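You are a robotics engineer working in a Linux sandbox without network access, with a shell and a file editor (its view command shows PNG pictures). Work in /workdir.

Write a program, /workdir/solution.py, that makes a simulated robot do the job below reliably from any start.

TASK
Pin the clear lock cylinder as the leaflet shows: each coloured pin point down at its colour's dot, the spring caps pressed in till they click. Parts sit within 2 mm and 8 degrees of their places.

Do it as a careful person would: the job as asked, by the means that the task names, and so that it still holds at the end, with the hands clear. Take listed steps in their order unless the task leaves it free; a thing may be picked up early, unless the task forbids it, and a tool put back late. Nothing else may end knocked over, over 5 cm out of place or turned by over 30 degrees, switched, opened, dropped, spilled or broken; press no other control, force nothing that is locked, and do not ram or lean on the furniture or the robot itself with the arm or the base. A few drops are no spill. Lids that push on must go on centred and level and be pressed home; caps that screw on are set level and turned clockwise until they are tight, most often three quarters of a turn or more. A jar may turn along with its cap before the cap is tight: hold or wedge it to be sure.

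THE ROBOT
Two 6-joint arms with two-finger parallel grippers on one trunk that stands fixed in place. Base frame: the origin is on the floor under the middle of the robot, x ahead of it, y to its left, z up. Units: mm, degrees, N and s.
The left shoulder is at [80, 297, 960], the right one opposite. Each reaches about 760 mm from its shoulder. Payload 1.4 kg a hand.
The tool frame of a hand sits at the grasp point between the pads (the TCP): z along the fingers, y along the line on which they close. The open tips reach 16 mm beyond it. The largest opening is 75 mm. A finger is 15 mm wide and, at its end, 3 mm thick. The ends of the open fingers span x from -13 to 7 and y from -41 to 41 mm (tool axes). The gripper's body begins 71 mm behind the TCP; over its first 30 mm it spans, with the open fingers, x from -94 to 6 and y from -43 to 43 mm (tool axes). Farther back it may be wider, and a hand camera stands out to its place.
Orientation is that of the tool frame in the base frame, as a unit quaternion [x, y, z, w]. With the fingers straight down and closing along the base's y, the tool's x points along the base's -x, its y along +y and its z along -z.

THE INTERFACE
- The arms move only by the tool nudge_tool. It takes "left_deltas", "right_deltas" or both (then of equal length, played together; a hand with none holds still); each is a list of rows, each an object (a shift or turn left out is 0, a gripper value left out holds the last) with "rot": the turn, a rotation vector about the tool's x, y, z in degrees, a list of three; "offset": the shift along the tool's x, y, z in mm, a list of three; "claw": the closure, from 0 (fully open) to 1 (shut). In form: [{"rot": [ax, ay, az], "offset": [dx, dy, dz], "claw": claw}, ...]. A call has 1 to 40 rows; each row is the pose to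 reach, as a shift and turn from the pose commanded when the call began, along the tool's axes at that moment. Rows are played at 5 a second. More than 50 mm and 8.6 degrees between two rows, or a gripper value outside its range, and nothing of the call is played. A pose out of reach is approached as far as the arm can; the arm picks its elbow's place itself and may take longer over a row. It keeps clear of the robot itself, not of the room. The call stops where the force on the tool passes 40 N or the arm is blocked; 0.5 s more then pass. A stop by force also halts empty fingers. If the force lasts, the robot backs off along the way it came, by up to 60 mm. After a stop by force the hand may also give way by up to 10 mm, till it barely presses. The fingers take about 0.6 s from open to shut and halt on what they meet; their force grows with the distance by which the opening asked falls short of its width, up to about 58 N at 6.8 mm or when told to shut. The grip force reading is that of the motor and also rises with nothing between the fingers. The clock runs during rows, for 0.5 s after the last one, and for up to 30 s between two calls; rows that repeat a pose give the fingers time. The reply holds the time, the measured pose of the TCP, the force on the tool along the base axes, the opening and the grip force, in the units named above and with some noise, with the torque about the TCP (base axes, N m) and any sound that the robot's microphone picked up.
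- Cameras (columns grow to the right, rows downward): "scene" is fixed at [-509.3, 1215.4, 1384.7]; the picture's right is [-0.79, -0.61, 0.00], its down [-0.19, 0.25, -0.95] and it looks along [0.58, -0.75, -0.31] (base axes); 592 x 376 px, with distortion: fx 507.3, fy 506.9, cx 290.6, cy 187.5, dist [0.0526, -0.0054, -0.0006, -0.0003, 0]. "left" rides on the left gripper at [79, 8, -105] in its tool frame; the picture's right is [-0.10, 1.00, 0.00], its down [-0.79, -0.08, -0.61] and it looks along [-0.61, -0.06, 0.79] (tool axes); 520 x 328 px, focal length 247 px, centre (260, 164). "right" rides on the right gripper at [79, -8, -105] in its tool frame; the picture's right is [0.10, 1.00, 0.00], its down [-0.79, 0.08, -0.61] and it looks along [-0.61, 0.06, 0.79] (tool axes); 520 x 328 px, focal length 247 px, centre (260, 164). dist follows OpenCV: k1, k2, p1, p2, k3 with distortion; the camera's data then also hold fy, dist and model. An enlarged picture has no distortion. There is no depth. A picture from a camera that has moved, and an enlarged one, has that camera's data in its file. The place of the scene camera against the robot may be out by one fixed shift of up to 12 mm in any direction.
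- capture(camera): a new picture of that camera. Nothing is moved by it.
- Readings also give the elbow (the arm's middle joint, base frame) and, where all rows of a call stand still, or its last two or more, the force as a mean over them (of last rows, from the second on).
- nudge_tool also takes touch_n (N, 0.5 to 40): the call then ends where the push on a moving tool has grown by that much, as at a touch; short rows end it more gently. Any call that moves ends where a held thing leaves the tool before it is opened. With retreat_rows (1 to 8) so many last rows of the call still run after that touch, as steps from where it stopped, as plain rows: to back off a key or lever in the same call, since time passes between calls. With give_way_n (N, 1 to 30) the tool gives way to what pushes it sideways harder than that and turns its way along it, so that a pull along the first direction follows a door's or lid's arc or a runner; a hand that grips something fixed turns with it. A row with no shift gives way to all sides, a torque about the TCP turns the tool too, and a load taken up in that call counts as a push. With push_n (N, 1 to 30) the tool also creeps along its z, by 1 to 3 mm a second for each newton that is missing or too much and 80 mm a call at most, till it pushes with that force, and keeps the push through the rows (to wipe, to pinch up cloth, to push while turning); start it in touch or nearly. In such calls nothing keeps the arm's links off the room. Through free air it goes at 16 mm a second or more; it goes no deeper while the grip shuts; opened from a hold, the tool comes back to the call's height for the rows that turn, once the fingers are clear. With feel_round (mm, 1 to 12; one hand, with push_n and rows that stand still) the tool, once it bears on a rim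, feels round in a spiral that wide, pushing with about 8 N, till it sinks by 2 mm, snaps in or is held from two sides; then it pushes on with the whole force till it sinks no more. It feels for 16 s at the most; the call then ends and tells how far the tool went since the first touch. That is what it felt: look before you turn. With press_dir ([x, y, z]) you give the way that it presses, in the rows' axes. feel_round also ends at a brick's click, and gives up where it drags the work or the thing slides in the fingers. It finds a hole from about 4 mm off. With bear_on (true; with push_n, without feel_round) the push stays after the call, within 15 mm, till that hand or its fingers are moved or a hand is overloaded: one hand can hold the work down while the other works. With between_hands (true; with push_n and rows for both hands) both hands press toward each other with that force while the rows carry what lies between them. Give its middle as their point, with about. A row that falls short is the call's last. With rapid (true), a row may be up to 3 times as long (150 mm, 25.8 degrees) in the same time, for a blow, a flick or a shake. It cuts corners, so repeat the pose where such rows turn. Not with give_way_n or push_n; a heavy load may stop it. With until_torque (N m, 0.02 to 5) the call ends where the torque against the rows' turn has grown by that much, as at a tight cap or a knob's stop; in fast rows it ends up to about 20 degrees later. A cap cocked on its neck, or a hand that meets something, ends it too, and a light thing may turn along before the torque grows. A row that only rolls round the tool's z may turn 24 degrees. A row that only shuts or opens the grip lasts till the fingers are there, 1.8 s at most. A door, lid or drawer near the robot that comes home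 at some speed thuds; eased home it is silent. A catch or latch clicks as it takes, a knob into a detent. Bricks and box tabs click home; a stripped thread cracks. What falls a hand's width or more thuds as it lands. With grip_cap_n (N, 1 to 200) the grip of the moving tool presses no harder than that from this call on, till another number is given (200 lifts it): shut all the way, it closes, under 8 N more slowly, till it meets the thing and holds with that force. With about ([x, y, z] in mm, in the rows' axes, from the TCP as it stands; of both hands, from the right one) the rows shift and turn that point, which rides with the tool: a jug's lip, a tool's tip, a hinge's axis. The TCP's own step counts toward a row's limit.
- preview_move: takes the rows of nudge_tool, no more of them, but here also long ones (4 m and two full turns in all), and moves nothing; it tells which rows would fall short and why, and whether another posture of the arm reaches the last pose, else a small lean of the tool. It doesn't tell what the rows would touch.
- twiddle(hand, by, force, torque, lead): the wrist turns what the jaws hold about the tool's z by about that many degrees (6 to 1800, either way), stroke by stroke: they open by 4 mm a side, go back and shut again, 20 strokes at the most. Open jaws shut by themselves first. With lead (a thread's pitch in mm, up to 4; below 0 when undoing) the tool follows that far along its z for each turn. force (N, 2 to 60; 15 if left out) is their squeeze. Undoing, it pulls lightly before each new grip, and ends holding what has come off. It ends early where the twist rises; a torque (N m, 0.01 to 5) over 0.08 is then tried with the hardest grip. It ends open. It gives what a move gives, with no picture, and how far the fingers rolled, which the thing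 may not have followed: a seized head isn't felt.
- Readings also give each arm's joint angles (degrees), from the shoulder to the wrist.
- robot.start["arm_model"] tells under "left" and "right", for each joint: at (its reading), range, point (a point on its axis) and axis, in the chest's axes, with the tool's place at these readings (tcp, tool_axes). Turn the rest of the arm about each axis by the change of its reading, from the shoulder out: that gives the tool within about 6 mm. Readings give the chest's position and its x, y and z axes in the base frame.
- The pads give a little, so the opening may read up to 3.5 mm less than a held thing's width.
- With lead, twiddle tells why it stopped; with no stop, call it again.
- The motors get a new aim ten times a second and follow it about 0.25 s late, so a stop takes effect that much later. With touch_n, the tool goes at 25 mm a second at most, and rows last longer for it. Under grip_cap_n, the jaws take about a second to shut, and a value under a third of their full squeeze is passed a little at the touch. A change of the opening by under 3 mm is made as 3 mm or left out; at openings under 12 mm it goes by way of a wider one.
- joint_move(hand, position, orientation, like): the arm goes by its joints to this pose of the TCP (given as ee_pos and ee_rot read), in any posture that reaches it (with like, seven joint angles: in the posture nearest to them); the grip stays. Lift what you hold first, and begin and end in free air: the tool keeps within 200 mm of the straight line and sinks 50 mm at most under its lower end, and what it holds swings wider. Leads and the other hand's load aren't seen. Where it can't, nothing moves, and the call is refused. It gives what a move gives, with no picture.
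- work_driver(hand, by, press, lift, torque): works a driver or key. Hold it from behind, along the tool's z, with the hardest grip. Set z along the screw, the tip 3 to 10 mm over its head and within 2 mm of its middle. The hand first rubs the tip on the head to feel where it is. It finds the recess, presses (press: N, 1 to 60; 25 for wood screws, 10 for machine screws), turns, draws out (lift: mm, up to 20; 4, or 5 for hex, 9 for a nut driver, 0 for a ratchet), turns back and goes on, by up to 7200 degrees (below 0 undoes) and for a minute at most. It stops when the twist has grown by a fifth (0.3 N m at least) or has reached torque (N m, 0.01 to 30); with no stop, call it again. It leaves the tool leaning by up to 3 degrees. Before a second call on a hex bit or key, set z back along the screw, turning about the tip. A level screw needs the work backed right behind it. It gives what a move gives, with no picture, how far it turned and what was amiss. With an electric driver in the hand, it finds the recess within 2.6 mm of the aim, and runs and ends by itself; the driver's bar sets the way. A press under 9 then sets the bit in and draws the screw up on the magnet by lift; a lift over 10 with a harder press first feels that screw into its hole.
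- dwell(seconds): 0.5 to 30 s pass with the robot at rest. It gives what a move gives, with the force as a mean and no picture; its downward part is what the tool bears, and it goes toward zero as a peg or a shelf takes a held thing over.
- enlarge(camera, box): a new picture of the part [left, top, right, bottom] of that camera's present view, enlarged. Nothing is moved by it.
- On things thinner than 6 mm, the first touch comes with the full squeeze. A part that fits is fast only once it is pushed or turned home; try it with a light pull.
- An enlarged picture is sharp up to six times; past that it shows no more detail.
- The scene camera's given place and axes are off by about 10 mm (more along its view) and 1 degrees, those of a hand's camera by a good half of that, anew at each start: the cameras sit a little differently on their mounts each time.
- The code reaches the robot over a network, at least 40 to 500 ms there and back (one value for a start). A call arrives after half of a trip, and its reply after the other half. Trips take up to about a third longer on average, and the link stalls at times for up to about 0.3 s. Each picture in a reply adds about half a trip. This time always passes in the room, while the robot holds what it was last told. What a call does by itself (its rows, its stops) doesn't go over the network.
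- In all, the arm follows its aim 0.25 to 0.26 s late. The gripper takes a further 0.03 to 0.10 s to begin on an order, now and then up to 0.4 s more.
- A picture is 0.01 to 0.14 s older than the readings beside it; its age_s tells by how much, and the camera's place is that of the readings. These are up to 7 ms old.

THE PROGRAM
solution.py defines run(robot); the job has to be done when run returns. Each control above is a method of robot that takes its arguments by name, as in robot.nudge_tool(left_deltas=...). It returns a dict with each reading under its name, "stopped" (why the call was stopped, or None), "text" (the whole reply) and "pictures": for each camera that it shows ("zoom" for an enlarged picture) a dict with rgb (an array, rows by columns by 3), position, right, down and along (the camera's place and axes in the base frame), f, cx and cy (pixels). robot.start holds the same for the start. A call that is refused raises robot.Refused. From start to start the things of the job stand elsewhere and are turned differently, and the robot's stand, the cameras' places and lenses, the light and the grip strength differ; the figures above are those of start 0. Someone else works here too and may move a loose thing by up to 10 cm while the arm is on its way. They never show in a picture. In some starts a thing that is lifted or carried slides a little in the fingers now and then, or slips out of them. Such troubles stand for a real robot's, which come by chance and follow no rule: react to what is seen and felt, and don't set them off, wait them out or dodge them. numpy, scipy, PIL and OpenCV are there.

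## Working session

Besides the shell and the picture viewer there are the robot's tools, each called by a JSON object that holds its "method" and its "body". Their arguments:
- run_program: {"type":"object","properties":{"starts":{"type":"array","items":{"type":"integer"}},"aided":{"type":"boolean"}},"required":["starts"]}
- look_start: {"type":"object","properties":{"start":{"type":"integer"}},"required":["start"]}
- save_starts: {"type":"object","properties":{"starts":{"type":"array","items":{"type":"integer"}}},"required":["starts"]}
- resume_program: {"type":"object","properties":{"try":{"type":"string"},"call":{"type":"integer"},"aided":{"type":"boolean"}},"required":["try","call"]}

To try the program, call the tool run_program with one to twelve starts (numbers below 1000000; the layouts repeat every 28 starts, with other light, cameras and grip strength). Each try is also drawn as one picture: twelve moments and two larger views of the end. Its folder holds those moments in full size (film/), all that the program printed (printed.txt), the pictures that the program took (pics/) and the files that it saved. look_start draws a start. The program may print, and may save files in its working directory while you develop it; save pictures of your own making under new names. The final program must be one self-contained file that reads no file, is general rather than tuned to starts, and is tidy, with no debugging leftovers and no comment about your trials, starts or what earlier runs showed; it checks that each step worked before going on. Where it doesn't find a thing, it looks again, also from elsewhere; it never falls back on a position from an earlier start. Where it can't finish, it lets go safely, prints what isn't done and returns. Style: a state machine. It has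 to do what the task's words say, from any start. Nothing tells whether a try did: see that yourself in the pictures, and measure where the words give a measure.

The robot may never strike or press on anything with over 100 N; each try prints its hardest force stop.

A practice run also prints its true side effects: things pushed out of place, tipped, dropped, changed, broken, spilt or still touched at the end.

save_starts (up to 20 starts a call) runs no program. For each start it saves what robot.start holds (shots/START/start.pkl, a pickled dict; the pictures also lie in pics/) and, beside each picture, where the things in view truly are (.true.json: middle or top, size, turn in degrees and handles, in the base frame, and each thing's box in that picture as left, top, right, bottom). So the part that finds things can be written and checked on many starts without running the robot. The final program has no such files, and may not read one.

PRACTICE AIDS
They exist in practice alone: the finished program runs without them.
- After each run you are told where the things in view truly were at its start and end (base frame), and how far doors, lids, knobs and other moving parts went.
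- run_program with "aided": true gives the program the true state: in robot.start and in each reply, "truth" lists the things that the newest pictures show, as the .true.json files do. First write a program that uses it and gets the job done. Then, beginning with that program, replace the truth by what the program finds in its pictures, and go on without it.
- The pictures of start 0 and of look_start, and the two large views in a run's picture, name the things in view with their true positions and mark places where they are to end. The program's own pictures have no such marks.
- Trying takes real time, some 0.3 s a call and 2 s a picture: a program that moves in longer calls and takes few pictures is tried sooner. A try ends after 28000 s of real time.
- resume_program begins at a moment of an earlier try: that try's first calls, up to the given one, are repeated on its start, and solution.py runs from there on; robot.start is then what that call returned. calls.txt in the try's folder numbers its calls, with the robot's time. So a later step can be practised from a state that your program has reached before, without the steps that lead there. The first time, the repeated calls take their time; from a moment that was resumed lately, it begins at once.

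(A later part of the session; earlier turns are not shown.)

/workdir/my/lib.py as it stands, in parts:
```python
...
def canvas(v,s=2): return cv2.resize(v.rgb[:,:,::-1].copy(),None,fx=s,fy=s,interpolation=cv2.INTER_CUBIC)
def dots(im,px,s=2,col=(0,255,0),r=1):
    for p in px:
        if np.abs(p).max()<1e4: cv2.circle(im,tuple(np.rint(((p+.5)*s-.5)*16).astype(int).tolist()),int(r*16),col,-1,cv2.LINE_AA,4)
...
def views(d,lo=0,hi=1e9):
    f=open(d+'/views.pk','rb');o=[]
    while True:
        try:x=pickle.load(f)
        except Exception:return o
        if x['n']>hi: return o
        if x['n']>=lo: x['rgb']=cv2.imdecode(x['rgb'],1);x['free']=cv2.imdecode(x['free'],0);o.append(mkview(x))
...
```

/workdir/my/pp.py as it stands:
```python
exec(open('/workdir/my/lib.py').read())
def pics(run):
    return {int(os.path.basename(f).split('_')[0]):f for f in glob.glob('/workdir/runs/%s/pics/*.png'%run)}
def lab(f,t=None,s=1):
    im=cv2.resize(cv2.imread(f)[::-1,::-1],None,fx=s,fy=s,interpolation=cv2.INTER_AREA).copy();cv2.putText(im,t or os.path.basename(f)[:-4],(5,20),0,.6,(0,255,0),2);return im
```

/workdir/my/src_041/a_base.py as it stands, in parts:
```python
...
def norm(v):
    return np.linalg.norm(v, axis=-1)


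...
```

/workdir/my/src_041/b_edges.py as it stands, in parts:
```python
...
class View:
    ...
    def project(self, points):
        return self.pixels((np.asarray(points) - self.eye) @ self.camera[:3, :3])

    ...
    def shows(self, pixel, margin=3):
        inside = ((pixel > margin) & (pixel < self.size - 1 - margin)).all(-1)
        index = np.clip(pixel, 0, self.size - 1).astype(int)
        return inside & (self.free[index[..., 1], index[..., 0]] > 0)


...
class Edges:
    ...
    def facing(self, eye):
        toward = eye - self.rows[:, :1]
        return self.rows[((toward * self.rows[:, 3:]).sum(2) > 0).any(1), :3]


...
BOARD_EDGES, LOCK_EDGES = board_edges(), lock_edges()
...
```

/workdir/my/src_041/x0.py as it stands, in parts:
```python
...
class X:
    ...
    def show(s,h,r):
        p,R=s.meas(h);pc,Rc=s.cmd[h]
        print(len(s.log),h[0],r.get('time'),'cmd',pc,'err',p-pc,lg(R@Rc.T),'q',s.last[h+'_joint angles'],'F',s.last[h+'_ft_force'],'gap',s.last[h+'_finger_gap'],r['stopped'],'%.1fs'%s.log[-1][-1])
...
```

View /workdir/my/a.png

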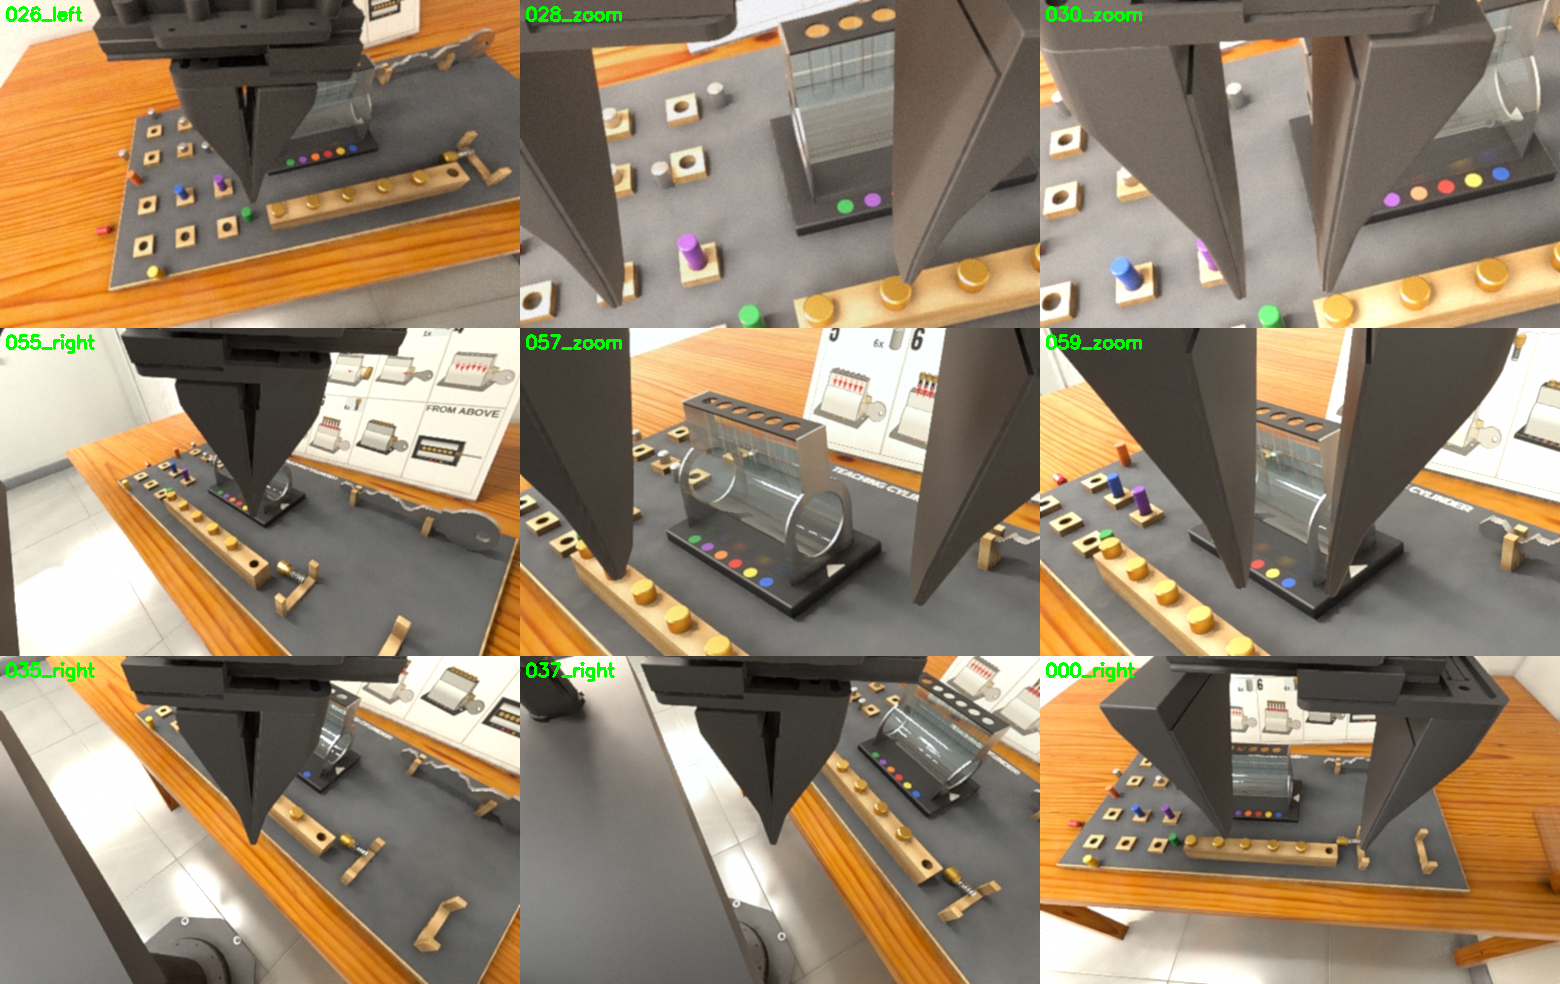

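```bash
cd /workdir; cat src/c_room.py; cat src/b_edges.py
```

```text
# ---------------------------------------------------------------- the hand and the room round it

FULL_GAP = 75
FINGER_FACE = 6.3
FINGER_Z = np.array([-60, -50, -40, -13.7, 15.5])
FINGER_THICK = np.array([25, 23, 18.95, 8, 2.55])
FINGER_BACK = np.array([-94, -70, -52, -26, -3.])
FINGER_TIP = FINGER_Z[-1]


def hand_hulls(gap, margin):
    """Convex pieces of the hand, in tool axes."""
    hulls = [np.array(list(itertools.product((-94, 10), (-50, 50), (-58, -100))), float)]
    for side in (-1, 1):
        slices = [[(x, side * y, z + margin * (z == FINGER_TIP))
                   for x in (back - margin, FINGER_FACE + margin)
                   for y in (gap / 2 - margin, gap / 2 + thick + margin)]
                  for z, thick, back in zip(FINGER_Z, FINGER_THICK, FINGER_BACK)]
        hulls += [np.array(a + b) for a, b in zip(slices, slices[1:])]
    return hulls


def finger_edges(gap):
    """The fingers' outline as their own camera sees it."""
    edges = Edges()
    for side in (-1, 1):
        def at(z, share=1.):
            return FINGER_FACE, side * (gap / 2 + share * np.interp(z, FINGER_Z, FINGER_THICK)), z
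        edges.line(at(-40), at(-16), 14, [EX])
        edges.line(at(-12), at(13), 20, [EX])
        edges.line(at(14.5, .2), at(14.5, .7), 6, [EX])
    return edges.rows[:, :3]


@functools.cache
def hand_balls(gap):
    """Balls (x, y, z, radius) that fill the fingers, the gripper's body and the camera."""
    balls = []
    for z in (14.5, 11, 7, 2, -4, -11, -18, -26, -36, -48):
        radius = max(1.5, np.interp(z, FINGER_Z, FINGER_THICK) / 2)
        front, back = FINGER_FACE - radius, np.interp(z, FINGER_Z, FINGER_BACK) + radius
        for x in np.linspace(front, back, 2 + int((front - back) / (3 + radius))):
            balls += [(x, side * (gap / 2 + radius), z, radius) for side in (-1, 1)]
    balls += [(x, y, -70, 14) for x in (-2, -29, -56, -83) for y in (-44, -15, 15, 44)]
    balls += [(-44, 0, z, 42) for z in (-105, -140, -175)]
    balls += [(x, 0, -118, 14) for x in (10, 35, 60)] + [(87, y, -115, 20) for y in (-6, 6)]
    return np.array(balls)


def link_balls(root, q):
    """Balls that fill an arm's links, from the elbow to the wrist."""
    elbow, fore, _, wrist = (root @ link_frames(q))[2:, :3, 3]
    points = np.vstack([np.linspace(elbow, fore, 6), (fore + wrist) / 2])
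    return np.c_[points, np.full(len(points), 48)]


def body_rods(left, right):
    """The robot's beam and the arms' pedestals on it, given the shoulders' places."""
    across = unit(left - right)
    front = (left + right) / 2 + 55 * np.cross(across, EZ)
    return ([(front - down * EZ, across, 455, 35) for down in (125, 160)]
            + [(shoulder - 60 * EZ, EZ, 100, 58) for shoulder in (left, right)])


def carried(frames, balls):
    """Balls given in a frame, or in each of a stack of frames, as the kit sees them."""
    points = balls[:, :3] @ np.swapaxes(frames[..., :3, :3], -1, -2) + frames[..., None, :3, 3]
    return np.concatenate([points, np.broadcast_to(balls[:, 3:], points[..., :1].shape)], -1)


FIXTURES = [*HOLDER_BLOCKS, RACK_BLOCK, *POSTS, *[block(CRADLE_X, y, 30, 5, 17) for y in (-242, -145)],
            (BOARD[0], BOARD[2], 0, BOARD[1], BOARD[3], MAT_Z)]
HOUSING = [PLINTH, TOWER, block(LOCK_X, 40, 34, 64, 74), block(LOCK_X, 40, 26, 64, 86)]
LEAFLET_FOOT, LEAFLET_FACE = np.array([152, 0, 0]), unit([-.9, 0, .43])


def clearance(balls, rods=(), boxes=FIXTURES, far=30):
    """The least distance of each set of balls from bench, leaflet, lock, boxes and rods.

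    A rod is (middle, axis, half length, radius). Distances beyond far are not told apart.
    """
    def around(local, bounds):
        """For each of the bounds that some balls come near: its index, theirs, and their middles."""
        local = np.ascontiguousarray(local.T)
        low, high = (local - radii).min(1) - far, (local + radii).max(1) + far
        for k in np.nonzero(((bounds[:, 0] < high) & (bounds[:, 1] > low)).all(1))[0]:
            near = np.nonzero(local[2] - radii - far < bounds[k, 1, 2])[0]
            yield k, near, local.take(near, 1)

    points, radii = balls[..., :3].reshape(-1, 3), balls[..., 3].ravel()
    room = np.minimum(points[:, 2], (points - LEAFLET_FOOT) @ LEAFLET_FACE)
    for local, group in ((Lock.from_kit(points), HOUSING), (points, boxes)):
        corners = np.reshape(group, (-1, 2, 3))
        for k, near, some in around(local, corners):
            beyond = some - np.clip(some, *corners[k, :, :, None])
            room[near] = np.minimum(room[near], np.sqrt((beyond**2).sum(0)))
    if len(rods):
        middles, axes, halves, widths = map(np.array, zip(*rods))
        extents = halves[:, None] * np.abs(axes) + widths[:, None]
        for k, near, some in around(points, np.stack([middles - extents, middles + extents], 1)):
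            way = some - middles[k, :, None]
            along = np.abs(axes[k] @ way)
            across = np.sqrt(np.maximum((way**2).sum(0) - along**2, 0))
            beyond = np.maximum(along - halves[k], 0)**2 + np.maximum(across - widths[k], 0)**2
            room[near] = np.minimum(room[near], np.sqrt(beyond))
    return np.minimum((room - radii).reshape(balls.shape[:-1]).min(-1), far)
# ---------------------------------------------------------------- pictures and edge fitting


class View:
    """One picture, with the camera's pose and the pixels that the hand hides."""

    def __init__(self, picture, camera=None, hidden=()):
        self.rgb = picture['rgb']
        self.f = picture['f']
        self.centre = np.array([picture['cx'], picture['cy']]) - .5
        self.size = np.array(self.rgb.shape[1::-1])
        self.camera = camera
        self.free = np.ones(self.rgb.shape[:2], np.uint8)
        self.hide(hidden)

    def hide(self, bodies):
        for body in bodies:
            hull = cv2.convexHull(np.clip(self.pixels(body), -2e4, 2e4).astype(np.int32))
            cv2.fillConvexPoly(self.free, hull, 0)

    @property
    def eye(self):
        return self.camera[:3, 3]

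    def smooth(self):
        return cv2.GaussianBlur(self.rgb.astype(np.float32), (0, 0), .8)

    def pixels(self, local):
        return local[..., :2] / np.maximum(local[..., 2:], 1) * self.f + self.centre

    def project(self, points):
        return self.pixels((np.asarray(points) - self.eye) @ self.camera[:3, :3])

    def ray(self, pixel):
        flat = (np.asarray(pixel, float) - self.centre) / self.f
        return unit(np.concatenate([flat, np.ones_like(flat[..., :1])], -1) @ self.camera[:3, :3].T)

    def at_height(self, pixel, z):
        ray = self.ray(pixel)
        return self.eye + ray * ((z - self.eye[2]) / np.minimum(ray[..., 2], -1e-3))[..., None]

    def scale(self, point):
        """Pixels to the millimetre at a point."""
        return self.f / np.maximum((np.asarray(point) - self.eye) @ self.camera[:3, 2], 1)

    def shows(self, pixel, margin=3):
        inside = ((pixel > margin) & (pixel < self.size - 1 - margin)).all(-1)
        index = np.clip(pixel, 0, self.size - 1).astype(int)
        return inside & (self.free[index[..., 1], index[..., 0]] > 0)


def joined(upper, lower):
    """Two pictures put together with their exposures matched, rows and columns swapped."""
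    gain = np.sqrt(np.median((upper[-2:] + 1.) / (lower[:2] + 1.)))
    whole = np.clip(np.vstack([upper / gain, lower * gain]), 0, 255).astype(np.uint8)
    return np.ascontiguousarray(whole.swapaxes(0, 1))


def sample(image, pixels):
    pixels = np.asarray(pixels, np.float32)
    flat = pixels.reshape(-1, 2)
    padded = np.resize(flat, (len(flat) // 512 + 1, 512, 2))
    values = cv2.remap(image, padded, None, cv2.INTER_LINEAR, borderMode=cv2.BORDER_REPLICATE)
    values = values.reshape(-1, *image.shape[2:])[:len(flat)]
    return values.reshape(*pixels.shape[:-1], *image.shape[2:])


def behind(points, eye, boxes):
    """Which points a box (low corner, high corner) hides from the eye."""
    boxes = np.asarray(boxes, float)
    way = (eye - points)[:, None] + 1e-9
    a = (boxes[:, :3] + .3 - points[:, None]) / way
    b = (boxes[:, 3:] - .3 - points[:, None]) / way
    near, far = np.minimum(a, b).max(2), np.maximum(a, b).min(2)
    return ((near < far) & (far > 0) & (near < 1)).any(1)


def behind_rods(points, eye, rods):
    """Which points a rod (middle, axis, half length, radius) hides from the eye."""
    if not len(rods):
        return np.zeros(len(points), bool)
    middle, axis, half, radius = map(np.array, zip(*rods))
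    start, way = eye - middle, points - eye
    level, climb = (start * axis).sum(1), way @ axis.T + 1e-9
    a = (way**2).sum(1)[:, None] - climb**2
    b = way @ start.T - climb * level
    root = np.sqrt(np.maximum(b**2 - a * ((start**2).sum(1) - level**2 - radius**2), 0))
    ends = (-half - level) / climb, (half - level) / climb
    near = np.maximum((-b - root) / a, np.minimum(*ends))
    far = np.minimum((root - b) / a, np.maximum(*ends))
    return ((near < far) & (far > 0) & (near < 1)).any(1)


class Edges:
    """Points on a model's edges: place, tangent, brighter side and the two faces' normals."""

    def __init__(self):
        self.rows = np.zeros((0, 5, 3))

    def add(self, points, tangents, faces, bright=(0, 0, 0)):
        new = np.stack(np.broadcast_arrays(points, unit(tangents), bright, faces[0], faces[-1]), 1)
        self.rows = np.concatenate([self.rows, new])

    def line(self, a, b, count, faces, bright=(0, 0, 0)):
        points = np.linspace(a, b, count + 2)[1:-1]
        self.add(points, np.subtract(b, a), faces, bright)

    def circle(self, middle, radius, normal, count, outside=0):
        a = np.arange(count)[:, None] * 2 * np.pi / count
        u = unit(np.cross(normal, (.3, .5, .8)))
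        out = np.cos(a) * u + np.sin(a) * np.cross(normal, u)
        self.add(middle + radius * out, np.cross(normal, out), [normal], outside * out)

    def box(self, box, spacing, outside=0, uprights=0):
        x0, y0, _, x1, y1, z = box
        corners, sides = [(x0, y0), (x1, y0), (x1, y1), (x0, y1)], [-EY, EX, EY, -EX]
        for i in range(4):
            a, b = np.array([*corners[i], z]), np.array([*corners[i - 3], z])
            self.line(a, b, max(1, int(norm(a - b) / spacing)), [EZ, sides[i]], outside * sides[i])
            if uprights:
                self.line([*corners[i], MAT_Z + 5], a, uprights, [sides[i - 1], sides[i]])

    def facing(self, eye):
        toward = eye - self.rows[:, :1]
        return self.rows[((toward * self.rows[:, 3:]).sum(2) > 0).any(1), :3]


def screened(points, eye, boxes=(*HOLDER_BLOCKS, RACK_BLOCK, *POSTS)):
    """Which points the lock or the board's fixtures hide from the eye."""
    housing = PLINTH, TOWER, block(LOCK_X, 40, 28, 63, 76)
    return behind(points, eye, boxes) | behind(Lock.from_kit(points), Lock.from_kit(eye), housing)


def board_edges():
    edges = Edges()
    edges.box((BOARD[0] + 2, BOARD[2] + 2, 0, BOARD[1] - 2, BOARD[3] - 2, MAT_Z), 12, 1)
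    for box in HOLDER_BLOCKS:
        edges.box(box, 8, -1)
    for box in [RACK_BLOCK, *POSTS]:
        edges.box(box, 8, -1, 3)
    for x, y in HOLDERS:
        edges.circle((x, y, HOLDER_Z), 6.3, EZ, 10, 1)
    for x, y in RACK:
        edges.circle((x, y, RACK_Z), 6.2, EZ, 8, 1)
    return edges


def lock_edges():
    edges = Edges()
    edges.box(PLINTH, 12)
    edges.box(TOWER, 6)
    for y in CHAMBERS:
        edges.circle((DOT_X, y, DOT_Z), 5, EZ, 12, -1)
        edges.circle((LOCK_X, y, LOCK_TOP), 6.45, EZ, 12)
    arc = np.radians(np.arange(5, 65, 9))[:, None]
    for x, side in ((TOWER[0], -EX), (TOWER[3], EX)):
        edges.line((x, LOCK_FRONT, LOCK_TOP - 2), (x, LOCK_BACK, LOCK_TOP - 2), 20, [side])
        out = np.cos(arc) * side + np.sin(arc) * EZ
        for y, end in ((LOCK_FRONT, -EY), (LOCK_BACK, EY)):
            foot, top = np.array([x, y, 92]), np.array([x, y, LOCK_TOP])
            edges.line(foot, top, 7, [end, side])
            edges.line(foot - 1.6 * end, top - 1.6 * end, 7, [-end, side])
            edges.add((LOCK_X, y, BORE_Z) + 34 * out, np.cross(EY, out), [end, out])
            edges.line((LOCK_X, y, 23) + 34 * side, (LOCK_X, y, BORE_Z) + 34 * side, 6, [end])
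    for y, end in ((LOCK_FRONT, -EY), (LOCK_BACK, EY)):
        edges.circle((LOCK_X, y, BORE_Z), BORE_R, end, 24)
    return edges


BOARD_EDGES, LOCK_EDGES = board_edges(), lock_edges()


class Trace:
    """A rigid model's edges in one view. place(x) takes them into the camera's frame."""

    STEP = .5

    def __init__(self, view, image, rows, place, x):
        self.view, self.place = view, place
        frame = place(x)
        at = view.pixels(apply(frame, rows[:, 0]))
        seen = view.shows(at)
        rows, self.at = rows[seen], at[seen]
        self.points = rows[:, 0]
        along = unit(view.pixels(apply(frame, rows[:, 0] + .1 * rows[:, 1])) - self.at)
        self.across, self.along = along[:, ::-1] * (1, -1), along
        bright = view.pixels(apply(frame, rows[:, 0] + .1 * rows[:, 2])) - self.at
        self.sign = np.sign((bright * self.across).sum(1)) * rows[:, 2].any(1)
        self.slopes = np.stack([self.offsets(x + .01 * e) / .01 for e in np.eye(len(x))], 1)
        self.image = image

    def offsets(self, x):
        moved = self.view.pixels(apply(self.place(x), self.points))
        return ((moved - self.at) * self.across).sum(1)

    def contrast(self, reach):
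        """Edge strength across each point, from -reach to reach pixels."""
        steps = np.arange(-reach - self.STEP, reach + 1.1 * self.STEP, self.STEP)
        line = self.at[:, None] + self.across[:, None] * steps[:, None]
        values = sum(sample(self.image, line + k * self.along[:, None]) for k in (-1.2, 0, 1.2)) / 3
        strength = norm(values[:, 2:] - values[:, :-2])
        rising = values[:, 2:].max(2) - values[:, :-2].max(2)
        return strength * np.where(rising * self.sign[:, None] < 0, .1, 1)


def best_guess(contrast, slopes, spread, reach, draws=500):
    """Searches the prior for the step that lays most points on edges."""
    rng = np.random.default_rng(0)
    ridge = np.maximum(contrast - .7 * cv2.blur(contrast, (17, 1)), 0)
    reward = (ridge / (ridge + 5)).astype(np.float32)
    pick = rng.permutation(len(slopes))[:260]
    reward, slopes = reward[pick], slopes[pick]
    root, rows = np.linalg.cholesky(spread), np.arange(len(pick))
    best = np.zeros((1, len(spread)))
    for width in (1, .5, .25, .12):
        tries = best[rng.integers(len(best), size=draws)]
        tries = np.vstack([best, tries + width * rng.normal(size=tries.shape)])
        blurred = cv2.GaussianBlur(reward, (0, 1), max(1, width * reach * .3), sigmaY=.1)
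        index = np.rint((tries @ root.T @ slopes.T + reach) / Trace.STEP).astype(int)
        within = (index >= 0) & (index < reward.shape[1])
        score = (blurred[rows, np.clip(index, 0, reward.shape[1] - 1)] * within).mean(1)
        best = tries[np.argsort(.002 * (tries**2).sum(1) - score)[:12]]
    return root @ best[0]


def nearest_edges(contrast, reach):
    """For each point the offset of its edge and how much that edge counts."""
    steps = np.arange(contrast.shape[1]) * Trace.STEP - reach
    left, middle, right = contrast[:, :-2], contrast[:, 1:-1], contrast[:, 2:]
    merit = np.sqrt(middle) * (middle >= left) * (middle > right) * np.exp(-(steps[1:-1] / reach)**2)
    rows, peak = np.arange(len(contrast)), merit.argmax(1)
    a, b, c = left[rows, peak], middle[rows, peak], right[rows, peak]
    fine = np.clip(.5 * (a - c) / np.minimum(a - 2 * b + c, -1e-6), -1, 1)
    return steps[peak + 1] + Trace.STEP * fine, np.clip((b - 3) / 10, 0, 1) * (merit.max(1) > 0)


def fit_edges(views, outline, place, spread, search=True, slack=.7):
    """Fits a model to edges in the views.

    x is the model's unknown step, with prior covariance spread; place(x, view) is the model's
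    pose in the view's camera and outline(eye, x, view) its edges as seen from there.
    Returns x, the information that the pictures gave, and the share of points on edges.
    """
    x, images = np.zeros(len(spread)), [view.smooth() for view in views]

    def trace():
        traces = [Trace(view, image, outline(inv(place(x, view))[:3, 3], x, view),
                        lambda step, view=view: place(step, view), x)
                  for view, image in zip(views, images)]
        return traces, np.concatenate([t.slopes for t in traces])

    traces, slopes = trace()
    if len(slopes) < 12:
        return x, np.zeros_like(spread), 0.
    doubt = np.percentile(np.sqrt((slopes @ spread * slopes).sum(1)), 80)
    if search and doubt > .8:
        reach = int(np.clip(3 * doubt, 3, 30))
        x = best_guess(np.concatenate([t.contrast(reach) for t in traces]), slopes, spread, reach)
    for reach in (4, 3, 2, 2):
        traces, slopes = trace()
        if len(slopes) < 12:
            return x, np.zeros_like(spread), 0.
        miss, trust = nearest_edges(np.concatenate([t.contrast(reach) for t in traces]), reach)
        step = np.zeros_like(x)
        for _ in range(3):
            left = miss - slopes @ step
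            weight = trust / (1 + (left / (.5 * reach * slack))**2)**2 / slack**2
            information = slopes.T @ (slopes * weight[:, None])
            step = np.linalg.solve(information + inv(spread),
                                   slopes.T @ (weight * miss) - inv(spread) @ x)
        x = x + step
    return x, information, float(np.mean(np.sqrt(trust) * (np.abs(left) < 1.2 * slack)))


def fit_camera(views, camera, spread, rods=(), slip=.3):
    """Corrects a camera's pose by those edges of board and lock that the rods don't hide.

    The lock may have slid by about slip mm. Returns what fit_edges does, and the lock's frame.
    """
    of_lock = [copy.copy(view) for view in views]

    def model(x, view):
        return Lock.slid(*x[6:]) if view in of_lock else pose()

    def place(x, view):
        return inv(camera @ twist(x[:6])) @ model(x, view)

    def outline(eye, x, view):
        rows = (LOCK_EDGES if view in of_lock else BOARD_EDGES).facing(eye)
        rows = rows[view.shows(view.pixels(apply(place(x, view), rows[:, 0])))]
        points, eye = apply(model(x, view), rows[:, 0]), apply(model(x, view), eye)
        return rows[~screened(points, eye) & ~behind_rods(points, eye, rods)]

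    sliding = np.diag([slip, slip, slip / 2])**2
    x, both, share = fit_edges(views + of_lock, outline, place, block_diag(spread, sliding))
    information = both[:6, :6] - both[:6, 6:] @ np.linalg.solve(both[6:, 6:] + inv(sliding), both[6:, :6])
    return x[:6], information, share, Lock.slid(*x[6:])


def round_spots(view):
    """Small ellipses in a picture: column, row, long diameter, and whether dark inside."""
    value = cv2.resize(view.smooth().max(2), None, fx=2, fy=2, interpolation=cv2.INTER_CUBIC)
    found = []
    for level in range(50, 240, 18):
        contours, nesting = cv2.findContours((value > level).astype(np.uint8), cv2.RETR_CCOMP,
                                             cv2.CHAIN_APPROX_NONE)
        for k, contour in enumerate(contours):
            if not 18 < len(contour) < 200:
                continue
            middle, axes, slant = cv2.fitEllipse(contour)
            if not 4 < min(axes) > max(axes) / 4:
                continue
            radii = norm((contour[:, 0] - middle) @ turn([0, 0, slant])[:2, :2] * 2 / axes)
            if np.abs(radii - 1).max() * min(axes) < 2.4:
                found.append((*(np.array(middle) - .5) / 2, max(axes) / 2, nesting[0, k, 3] >= 0))
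    found, spots = np.array(found).reshape(-1, 4), []
    while len(found):
        same = norm(found[:, :2] - found[0, :2]) < 2
        if same.sum() > 1:
            spots.append(np.median(found[same], 0))
        found = found[~same]
    return np.array(spots).reshape(-1, 4)


MARKS = np.array([(x, y, HOLDER_Z) for x, y in HOLDERS] + [(x, y, RACK_Z) for x, y in RACK]
                 + [(DOT_X, y, DOT_Z) for y in CHAMBERS], float)
MARK_IS_HOLE = MARKS[:, 0] != DOT_X


def find_kit(view):
    """The camera's pose from the kit's holes and dots, given only its rough height and slope."""
    spots, guesses = round_spots(view), {}
    alike = (spots[:, 3:] == MARK_IS_HOLE)
    loose = np.diag(1 / np.array([30, 30, 30, 4, 4, 4.])**2)
    for spot, mark in zip(*np.nonzero(alike)):
        start = shifted(view.camera, MARKS[mark] - view.at_height(spots[spot, :2], MARKS[mark, 2]))
        if not 7 < spots[spot, 2] * apply(inv(start), MARKS[mark])[2] / view.f < 18:
            continue
        x = np.zeros(6)
        for reach in (8, 8, 6, 4, 2):
            at, *moved = [view.pixels(apply(inv(start @ twist(x + .01 * e)), MARKS))
                          for e in np.eye(7, 6, -1)]
            i, j = np.nonzero(alike & (norm(spots[:, None, :2] - at) < reach))
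            if len(i) < 3:
                break
            slopes = ((np.stack(moved, -1) - at[..., None]) / .01)[j].reshape(-1, 6)
            x = x + np.linalg.solve(slopes.T @ slopes + loose,
                                    slopes.T @ (spots[i, :2] - at[j]).ravel() - loose @ x)
        if len(i) >= 7:
            guesses[tuple(i), tuple(j)] = start @ twist(x)
    best, best_share = None, .45
    for pairs in sorted(guesses, key=lambda pairs: -len(pairs[0]))[:4]:
        x, _, share, _ = fit_camera([view], guesses[pairs], np.diag([2, 2, 2, .4, .4, .4])**2)
        if share > best_share:
            best, best_share = guesses[pairs] @ twist(x), share
    return best
```

```bash
cd /workdir; for d in runs/044_start*; do [ $d = runs/044_start1008 ] && continue; echo "== $(basename $d) $(tail -1 $d/out.txt)"; awk '/^#[0-9]+/{n=$1} /Setback|Not done|pinned|STOP|REFUSED|Error|heard: [^s]/{print n, substr($0,1,130)}' $d/out.txt; done
```

```text
== 044_start1020 calls 1103 real 2079 cpu 235
#374 Setback: no green is found within reach
#443 Setback: no green is found within reach
#506 Setback: no green is found within reach
#569 Setback: no green is found within reach
#632 Setback: no green is found within reach
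#705 Setback: no green is found within reach
#772 Setback: no green is found within reach
#967 Setback: the fingers missed the cap
#1102 The cylinder is pinned.
== 044_start1022 calls 733 real 1725 cpu 109
#183 Setback: the core does not go in
#732 The cylinder is pinned.
== 044_start1024 calls 671 real 1406 cpu 151
#670 The cylinder is pinned.
== 044_start1026 calls 658 real 1354 cpu 144
#657 The cylinder is pinned.
== 044_start1029 calls 999 real 1897 cpu 148
#116 #116 STOP None ["right hand out of reach, approached as far as the arm can: row 1 (row 1: the arm would meet the robot's body; sho
#118 #118 REFUSED joint_move it found no way there; nothing moved
#119 #119 STOP None ["right hand out of reach, approached as far as the arm can: row 1 (row 1: the arm would meet the robot's body; sho
#121 #121 REFUSED joint_move it found no way there; nothing moved
#122 #122 STOP None ["right hand out of reach, approached as far as the arm can: row 1 (row 1: the arm would meet the robot's body; sho
#124 #124 REFUSED joint_move it found no way there; nothing moved
#124 Setback: the fingers cannot get down to the cap
#126 #126 STOP None ["right hand out of reach, approached as far as the arm can: row 1 (row 1: the arm would meet the robot's body; sho
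#128 #128 REFUSED joint_move it found no way there; nothing moved
#128 Setback: the right arm was stopped on its way
#136 Setback: the fingers cannot get down to the core
#200 Setback: the fingers cannot get down to the key
#205 Setback: the key lies otherwise than was thought
#214 Setback: the fingers cannot get down to the key
#219 Setback: the key lies otherwise than was thought
#228 Setback: the fingers cannot get down to the key
#233 Setback: the key lies otherwise than was thought
#380 Setback: the red is not where it was seen
#595 Setback: a cap did not click
#614 Setback: a cap did not click
#721 Setback: the cap does not go into its hole
#738 Setback: the fingers cannot get down to the cap
#746 Setback: the fingers cannot get down to the cap
#751 Setback: the fingers cannot get down to the cap
#759 Setback: the fingers cannot get down to the cap
#823 Setback: a cap did not click
#842 Setback: a cap did not click
#998 The cylinder is pinned.
== 044_start1033 calls 644 real 1186 cpu 90
#643 The cylinder is pinned.
== 044_start1035 calls 666 real 1511 cpu 109
#620 Setback: the cap cannot be put in place as it is held
#665 The cylinder is pinned.
== 044_start1039 calls 718 real 1403 cpu 144
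#600 Setback: the cap cannot be put in place as it is held
#660 #660 STOP stopped in row 9 (right hand): the held thing left the tool; the commanded pose is now the measured one []
#660 Setback: the cap slipped out of the fingers
#717 The cylinder is pinned.
== 044_start1046 calls 762 real 1589 cpu 138
#624 Setback: the cap lies otherwise than was thought
#628 Setback: the cap lies otherwise than was thought
#761 The cylinder is pinned.
```

```bash
cd /workdir; export OMP_NUM_THREADS=1 OPENBLAS_NUM_THREADS=1; cat > my/t1.py <<'E'
exec(open('/workdir/my/pp.py').read())
V=views('/workdir/runs/044_start1008',0,140)
pickle.dump([v.__dict__ for v in V],open('/workdir/my/v1008.pkl','wb'))
print([(v.n,v.arm) for v in V][:30])
ims=[]
for v in [v for v in V if v.arm=='right' and v.f<300][:6]:
    im=canvas(v,1.5)
    if v.camera is not None:
        for E in (BOARD_EDGES,LOCK_EDGES):
            P=E.facing(v.eye)[:,0];px=v.project(P);dots(im,px[v.shows(px)],1.5,r=.9)
    im=im[::-1,::-1].copy();cv2.putText(im,str(v.n),(5,20),0,.6,(0,255,0),2);ims.append(im)
show(ims,2)
E
timeout 200 python3 my/t1.py
```

```text
[(6, 'left'), (8, 'left'), (10, 'left'), (12, 'left'), (14, 'left'), (16, 'left'), (18, 'left'), (20, 'left'), (22, 'left'), (24, 'left'), (27, 'right'), (29, 'right'), (31, 'right'), (33, 'right'), (35, 'right'), (37, 'right'), (39, 'right'), (41, 'right'), (43, 'right'), (45, 'right'), (47, 'right'), (49, 'right'), (51, 'right'), (53, 'right'), (55, 'right'), (57, 'right'), (59, 'right'), (61, 'right'), (63, 'right'), (65, 'right')]
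```

View /workdir/my/a.png

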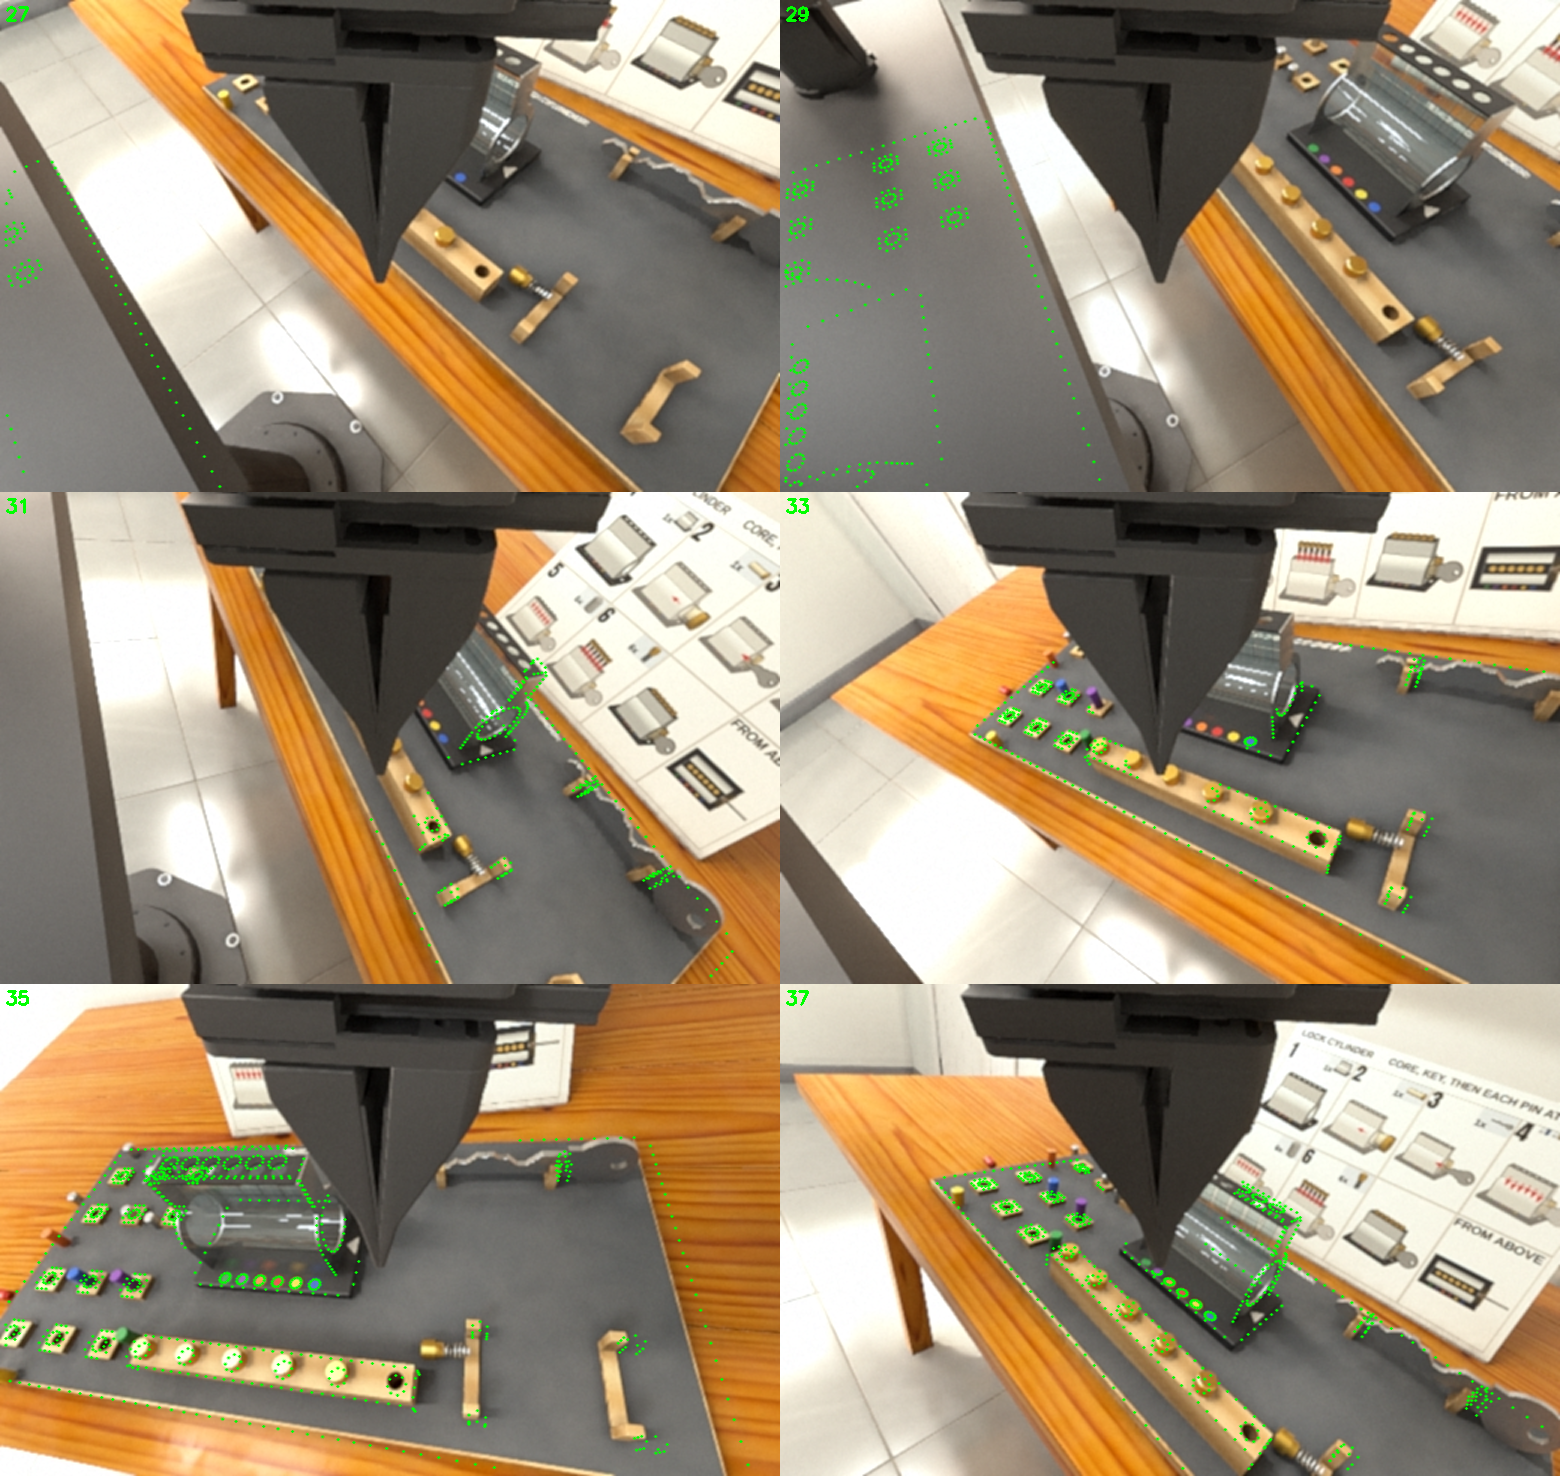

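```bash
cd /workdir; export OMP_NUM_THREADS=1 OPENBLAS_NUM_THREADS=1; cat > my/t2.py <<'E'
import glob,re,numpy as np
rows=[]
for d in sorted(glob.glob('/workdir/runs/0[34]*_start*')):
    try: f=open(d+'/out.txt')
    except: continue
    L=[]
    for i,l in enumerate(f):
        if '== survey' in l or i>40: break
        L.append(l)
    if not L or 'wake' not in L[0]: continue
    for a in('left','right'):
        S=[(float(m.group(2)),np.linalg.norm([float(x) for x in m.group(3).split()])) for l in L for m in [re.search(r'loc %s (OK|FAIL) ([\d.]+) \[([^\]]*)\]'%a,l)] if m]
        if S: rows.append((np.median([s[0] for s in S]),d[14:],a,len(S),' '.join('%d/%.0f'%(100*s,m) for s,m in S[:12])))
rows.sort()
print(len(rows))
for r in rows[:25]: print(*r)
print(np.percentile([r[0] for r in rows],[5,25,50,75]), max(r[3] for r in rows if '1008' not in r[1]))
E
python3 my/t2.py; sed -n 1,200p runs/044_start1029/out.txt | awk '{n=substr($1,2)+0} n<140' | cut -c1-260 | grep -v "LOOSE" | head -90
```

```text
158
0.5 044_start1008 right 33 44/9 56/11 42/3 52/10 50/7 48/5 49/2 43/0 46/1 45/1 63/2 54/2
0.71 036_start61 right 7 70/7 79/3 71/1 71/2 77/1 73/1 69/0
0.71 038_start121 right 7 63/6 79/6 65/2 70/2 71/2 76/1 72/2
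0.74 036_start54 right 7 78/2 83/7 61/1 73/4 83/1 72/1 74/1
0.74 036_start84 right 7 72/3 83/4 71/3 71/1 77/1 81/1 74/0
0.74 037_start109 right 7 67/7 80/3 70/3 74/1 75/1 68/1 74/1
0.75 036_start84 left 7 71/4 81/5 86/1 75/0 78/0 73/3 75/0
0.76 030_start12 left 7 78/5 76/3 75/1 93/4 76/0 66/2 75/1
0.76 036_start42 right 7 75/4 77/2 81/2 85/4 67/1 72/2 76/0
0.76 037_start113 right 7 81/14 79/4 72/4 76/1 69/2 77/1 67/1
0.76 044_start1022 right 7 76/4 74/2 78/1 85/1 68/1 79/1 75/0
0.77 032_start12 left 7 80/5 77/2 79/1 93/3 77/0 66/1 74/0
0.77 035_start37 right 7 70/3 84/3 69/2 77/3 74/2 81/1 79/1
0.77 036_start65 right 7 76/3 74/4 77/2 90/1 76/1 82/2 79/1
0.77 037_start118 right 7 80/6 75/5 74/2 77/2 87/0 75/1 83/2
0.78 041_start157 right 7 74/2 84/6 76/4 76/1 78/1 84/1 79/1
0.78 041_start166 left 7 79/11 83/2 77/6 78/1 75/1 72/1 80/2
0.78 044_start1008 left 7 70/6 84/5 84/1 76/1 81/1 69/2 78/0
0.78 044_start1024 right 7 76/5 76/5 78/1 89/0 70/1 80/1 80/1
0.78 044_start1035 right 7 82/18 81/3 76/3 78/1 76/1 73/1 78/2
0.79 032_start18 right 7 90/2 69/6 79/2 80/0 73/1 81/1 77/1
0.79 034_start18 right 7 89/2 68/6 79/2 80/1 75/1 81/2 78/1
0.79 034_start22 right 7 83/2 88/3 66/1 72/0 78/1 79/1 80/1
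0.79 035_start39 right 7 87/13 79/5 73/3 89/2 78/3 78/1 90/0
0.79 035_start52 right 7 78/3 91/9 75/1 79/1 84/1 86/0 79/1
[0.76 0.81 0.85 0.88] 7
#0 == wake t=0
#8   loc left OK 0.75 [2.9 5.7 0.4] lock [-0. -0. -0.]
#10   loc left OK 0.87 [-0.6 -0.1 -2.1] lock [-0.1 -0.  -0. ]
#12   loc left OK 0.9 [ 1.2 -1.6 -0.2] lock [-0.1  0.1 -0. ]
#14   loc left OK 0.83 [-0.4  1.   0.8] lock [-0.1 -0.  -0. ]
#16   loc left OK 0.9 [ 0.  -0.4  0. ] lock [-0.2 -0.2 -0. ]
#18   loc left OK 0.75 [ 0.6  0.4 -0.6] lock [-0.1 -0.2 -0. ]
#20   loc left OK 0.87 [-0.3 -0.4 -0.1] lock [-0.1 -0.3 -0. ]
#31   loc right OK 0.78 [-2.5 -1.  -4.5] lock [-0.  -0.3 -0. ]
#33   loc right OK 0.86 [-0.2  0.8  1.7] lock [-0.  -0.4 -0. ]
#35   loc right OK 0.74 [-1.5  2.8 -1. ] lock [-0.1 -0.3 -0. ]
#37   loc right OK 0.79 [ 1.5  1.6 -1. ] lock [ 0.1 -0.1 -0. ]
#39   loc right OK 0.77 [ 0.4  1.1 -0.3] lock [ 0.1 -0.2 -0. ]
#41   loc right OK 0.83 [ 1.  -0.  -0.2] lock [ 0.1 -0.2  0. ]
#43   loc right OK 0.86 [-0.1 -0.  -0.2] lock [ 0.1 -0.1 -0.1]
#48 == survey t=97
#53   loc left OK 0.93 [-0.6 -0.8 -0.5] lock [ 0.1 -0.1 -0.1]
#58   loc left OK 0.89 [ 0.5 -0.3 -0.3] lock [-0.1  0.  -0.1]
#63   loc left OK 0.78 [-0.5  0.5 -0.4] lock [ 0.1 -0.  -0. ]
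#68   loc left OK 0.95 [-0.3 -0.5  0.1] lock [ 0.1 -0.  -0. ]
#73   loc left OK 0.92 [ 0.2 -0.5 -0.1] lock [ 0.1 -0.  -0. ]
#79   loc right OK 0.69 [-0.8  1.3 -1.8] lock [ 0.1 -0.  -0. ]
#84   loc right OK 0.75 [-0.9  0.5 -0.3] lock [ 0.1 -0.  -0.1]
#94   loc right OK 0.82 [ 0.1 -0.5 -0.6] lock [ 0.1 -0.1 -0.1]
#99   loc right OK 0.81 [-0.4 -0.3 -0.2] lock [-0.  -0.1 -0.1]
#104   loc right OK 0.89 [-0.  -0.7 -0.7] lock [ 0.2  0.  -0.1]
#109   loc right OK 0.83 [-0.3 -0.3 -0.2] lock [ 0. -0. -0.]
#109 SELECT {'core': 1, 'key': 1, 'driver': 6, 'cap': 6, 'red': 1, 'yellow': 1, 'green': 1, 'orange': 1, 'blue': 1, 'purple': 1} 0.2 cap61 cap57 cap57 cap56 ora55 pur52 yel51 gre51 dri50 cor50 blu49 red48 dri47 dri47 dri47 key46 dri45 dri45 cap42 cap37
#109 == read_dots t=174
#112   loc right OK 0.92 [ 0.3  0.6 -0.5] lock [-0.1  0.  -0.1]
#112 dots (('green', 'purple', 'orange', 'red', 'yellow', 'blue'), np.float64(0.3670377665767236))
#112 ('green', 'purple', 'orange', 'red', 'yellow', 'blue')
#112 == rescue t=211
#112 PLAN cap(-162.7,-72.6,14.9 h-160 t113) right hole 11 cost 16.04 5.6 2.31 w 16 26 z [-0.91  0.   -0.42] [ 50.  24. 155. -46. -21.  21.]
#112 == approach t=211
#115   loc right OK 0.64 [1.1 0.7 0.7] lock [ 0.1 -0.2 -0. ]
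#115   fit 0.8 (0.80 1) cap(-163.3,-72.1,15.2 h-157 t118) d [-0.6  0.5  0.3] [5.6 2.6 0. ]
#115   discord [0.05]
#115 == grasp t=218
#116 STOP None ["right hand out of reach, approached as far as the arm can: row 1 (row 1: the arm would meet the robot's body; short by 8.0 mm and 1.0 degrees)"]
#118 REFUSED joint_move it found no way there; nothing moved
#118     glide pad [-170.3  -71.2   43.2] miss [ -2.8  -4.6 -10.2   0.5  -5.9   2.8] F [0.7, 0.4, -0.4] gap 25.9
#119 STOP None ["right hand out of reach, approached as far as the arm can: row 1 (row 1: the arm would meet the robot's body; short by 11.0 mm and 2.0 degrees)"]
#121 REFUSED joint_move it found no way there; nothing moved
#121     trim pad [-170.2  -71.2   42.9] miss [-2.8 -4.6 -9.9  0.4 -5.6  2.7] F [0.3, 0.9, -0.7] gap 25.9
#122 STOP None ["right hand out of reach, approached as far as the arm can: row 1 (row 1: the arm would meet the robot's body; short by 7.0 mm and 1.0 degrees)"]
#124 REFUSED joint_move it found no way there; nothing moved
#124     glide pad [-170.7  -71.6   45.1] miss [ -2.2  -4.5 -36.1   0.6  -5.8   2.8] F [1.7, -0.1, -0.5] gap 25.9
Setback: the fingers cannot get down to the cap
#124 == recover t=225
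#125 == survey t=227
#125 == rescue t=227
#125 == choose t=227
#125 PLAN core(-105.0,-204.0,40.3 [-0.   0.1 -0. ]) right bore None cost 6.34 0.25 2.9 w 49.4 59.4 z [ 0.   -0.87 -0.5 ] [  6.  26. 121.  26.  31. -83.]
#125 == approach t=227
#126 STOP None ["right hand out of reach, approached as far as the arm can: row 1 (row 1: the arm would meet the robot's body; short by 11.0 mm and 1.0 degrees)"]
#128 REFUSED joint_move it found no way there; nothing moved
Setback: the right arm was stopped on its way
#128 == recover t=230
#129 == survey t=232
#129 == rescue t=232
#129 == choose t=232
#129 PLAN core(-105.0,-204.0,40.3 [-0.   0.1 -0. ]) right bore None cost 6.35 0.25 2.91 w 49.4 59.4 z [ 0.   -0.87 -0.5 ] [  6.  26. 121.  26.  31. -83.]
#129 == approach t=232
#133   loc right OK 0.91 [-0.7  0.6  0.2] lock [ 0. -0.  0.]
#133   fit 0.86 (0.86 1) core(-105.0,-204.3,39.6 [-0.2 -0.   0. ]) d [-0.  -0.3 -0.7] [-0.2  0.   0.1]
#133 == grasp t=238
#134     glide pad [-102.2 -211.1   71.3] miss [-2.9 -2.8 -5.9 -0.2  0.7 -0.4] F [0.3, 0.2, 0.8] gap 59.1
#135     trim pad [-104.8 -212.4   69.3] miss [-0.2 -1.6 -3.8 -0.1  0.  -0.4] F [-0.4, 0.4, 0.1] gap 59.1
#136     glide pad [-102.  -212.4   34.8] miss [-3.1 -1.6 -5.4  0.   0.4 -0.2] F [-0.3, 0.0, 0.9] gap 59.1
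Setback: the fingers cannot get down to the core
#136 == recover t=246
#137 == survey t=248
#137 == rescue t=248
#137 == choose t=248
#137 PLAN core(-105.0,-204.3,39.6 [-0.2 -0.   0. ]) right bore None cost 10.47 6.25 1.87 w 56 66 z [ 0.   -0.98 -0.17] [  7.  26. 120.  30.  11. -83.]
#137 == approach t=248
Setback: the fingers cannot get down to the key
Setback: the key lies otherwise than was thought
Setback: the fingers cannot get down to the key
Setback: the key lies otherwise than was thought
Setback: the fingers cannot get down to the key
Setback: the key lies otherwise than was thought
```

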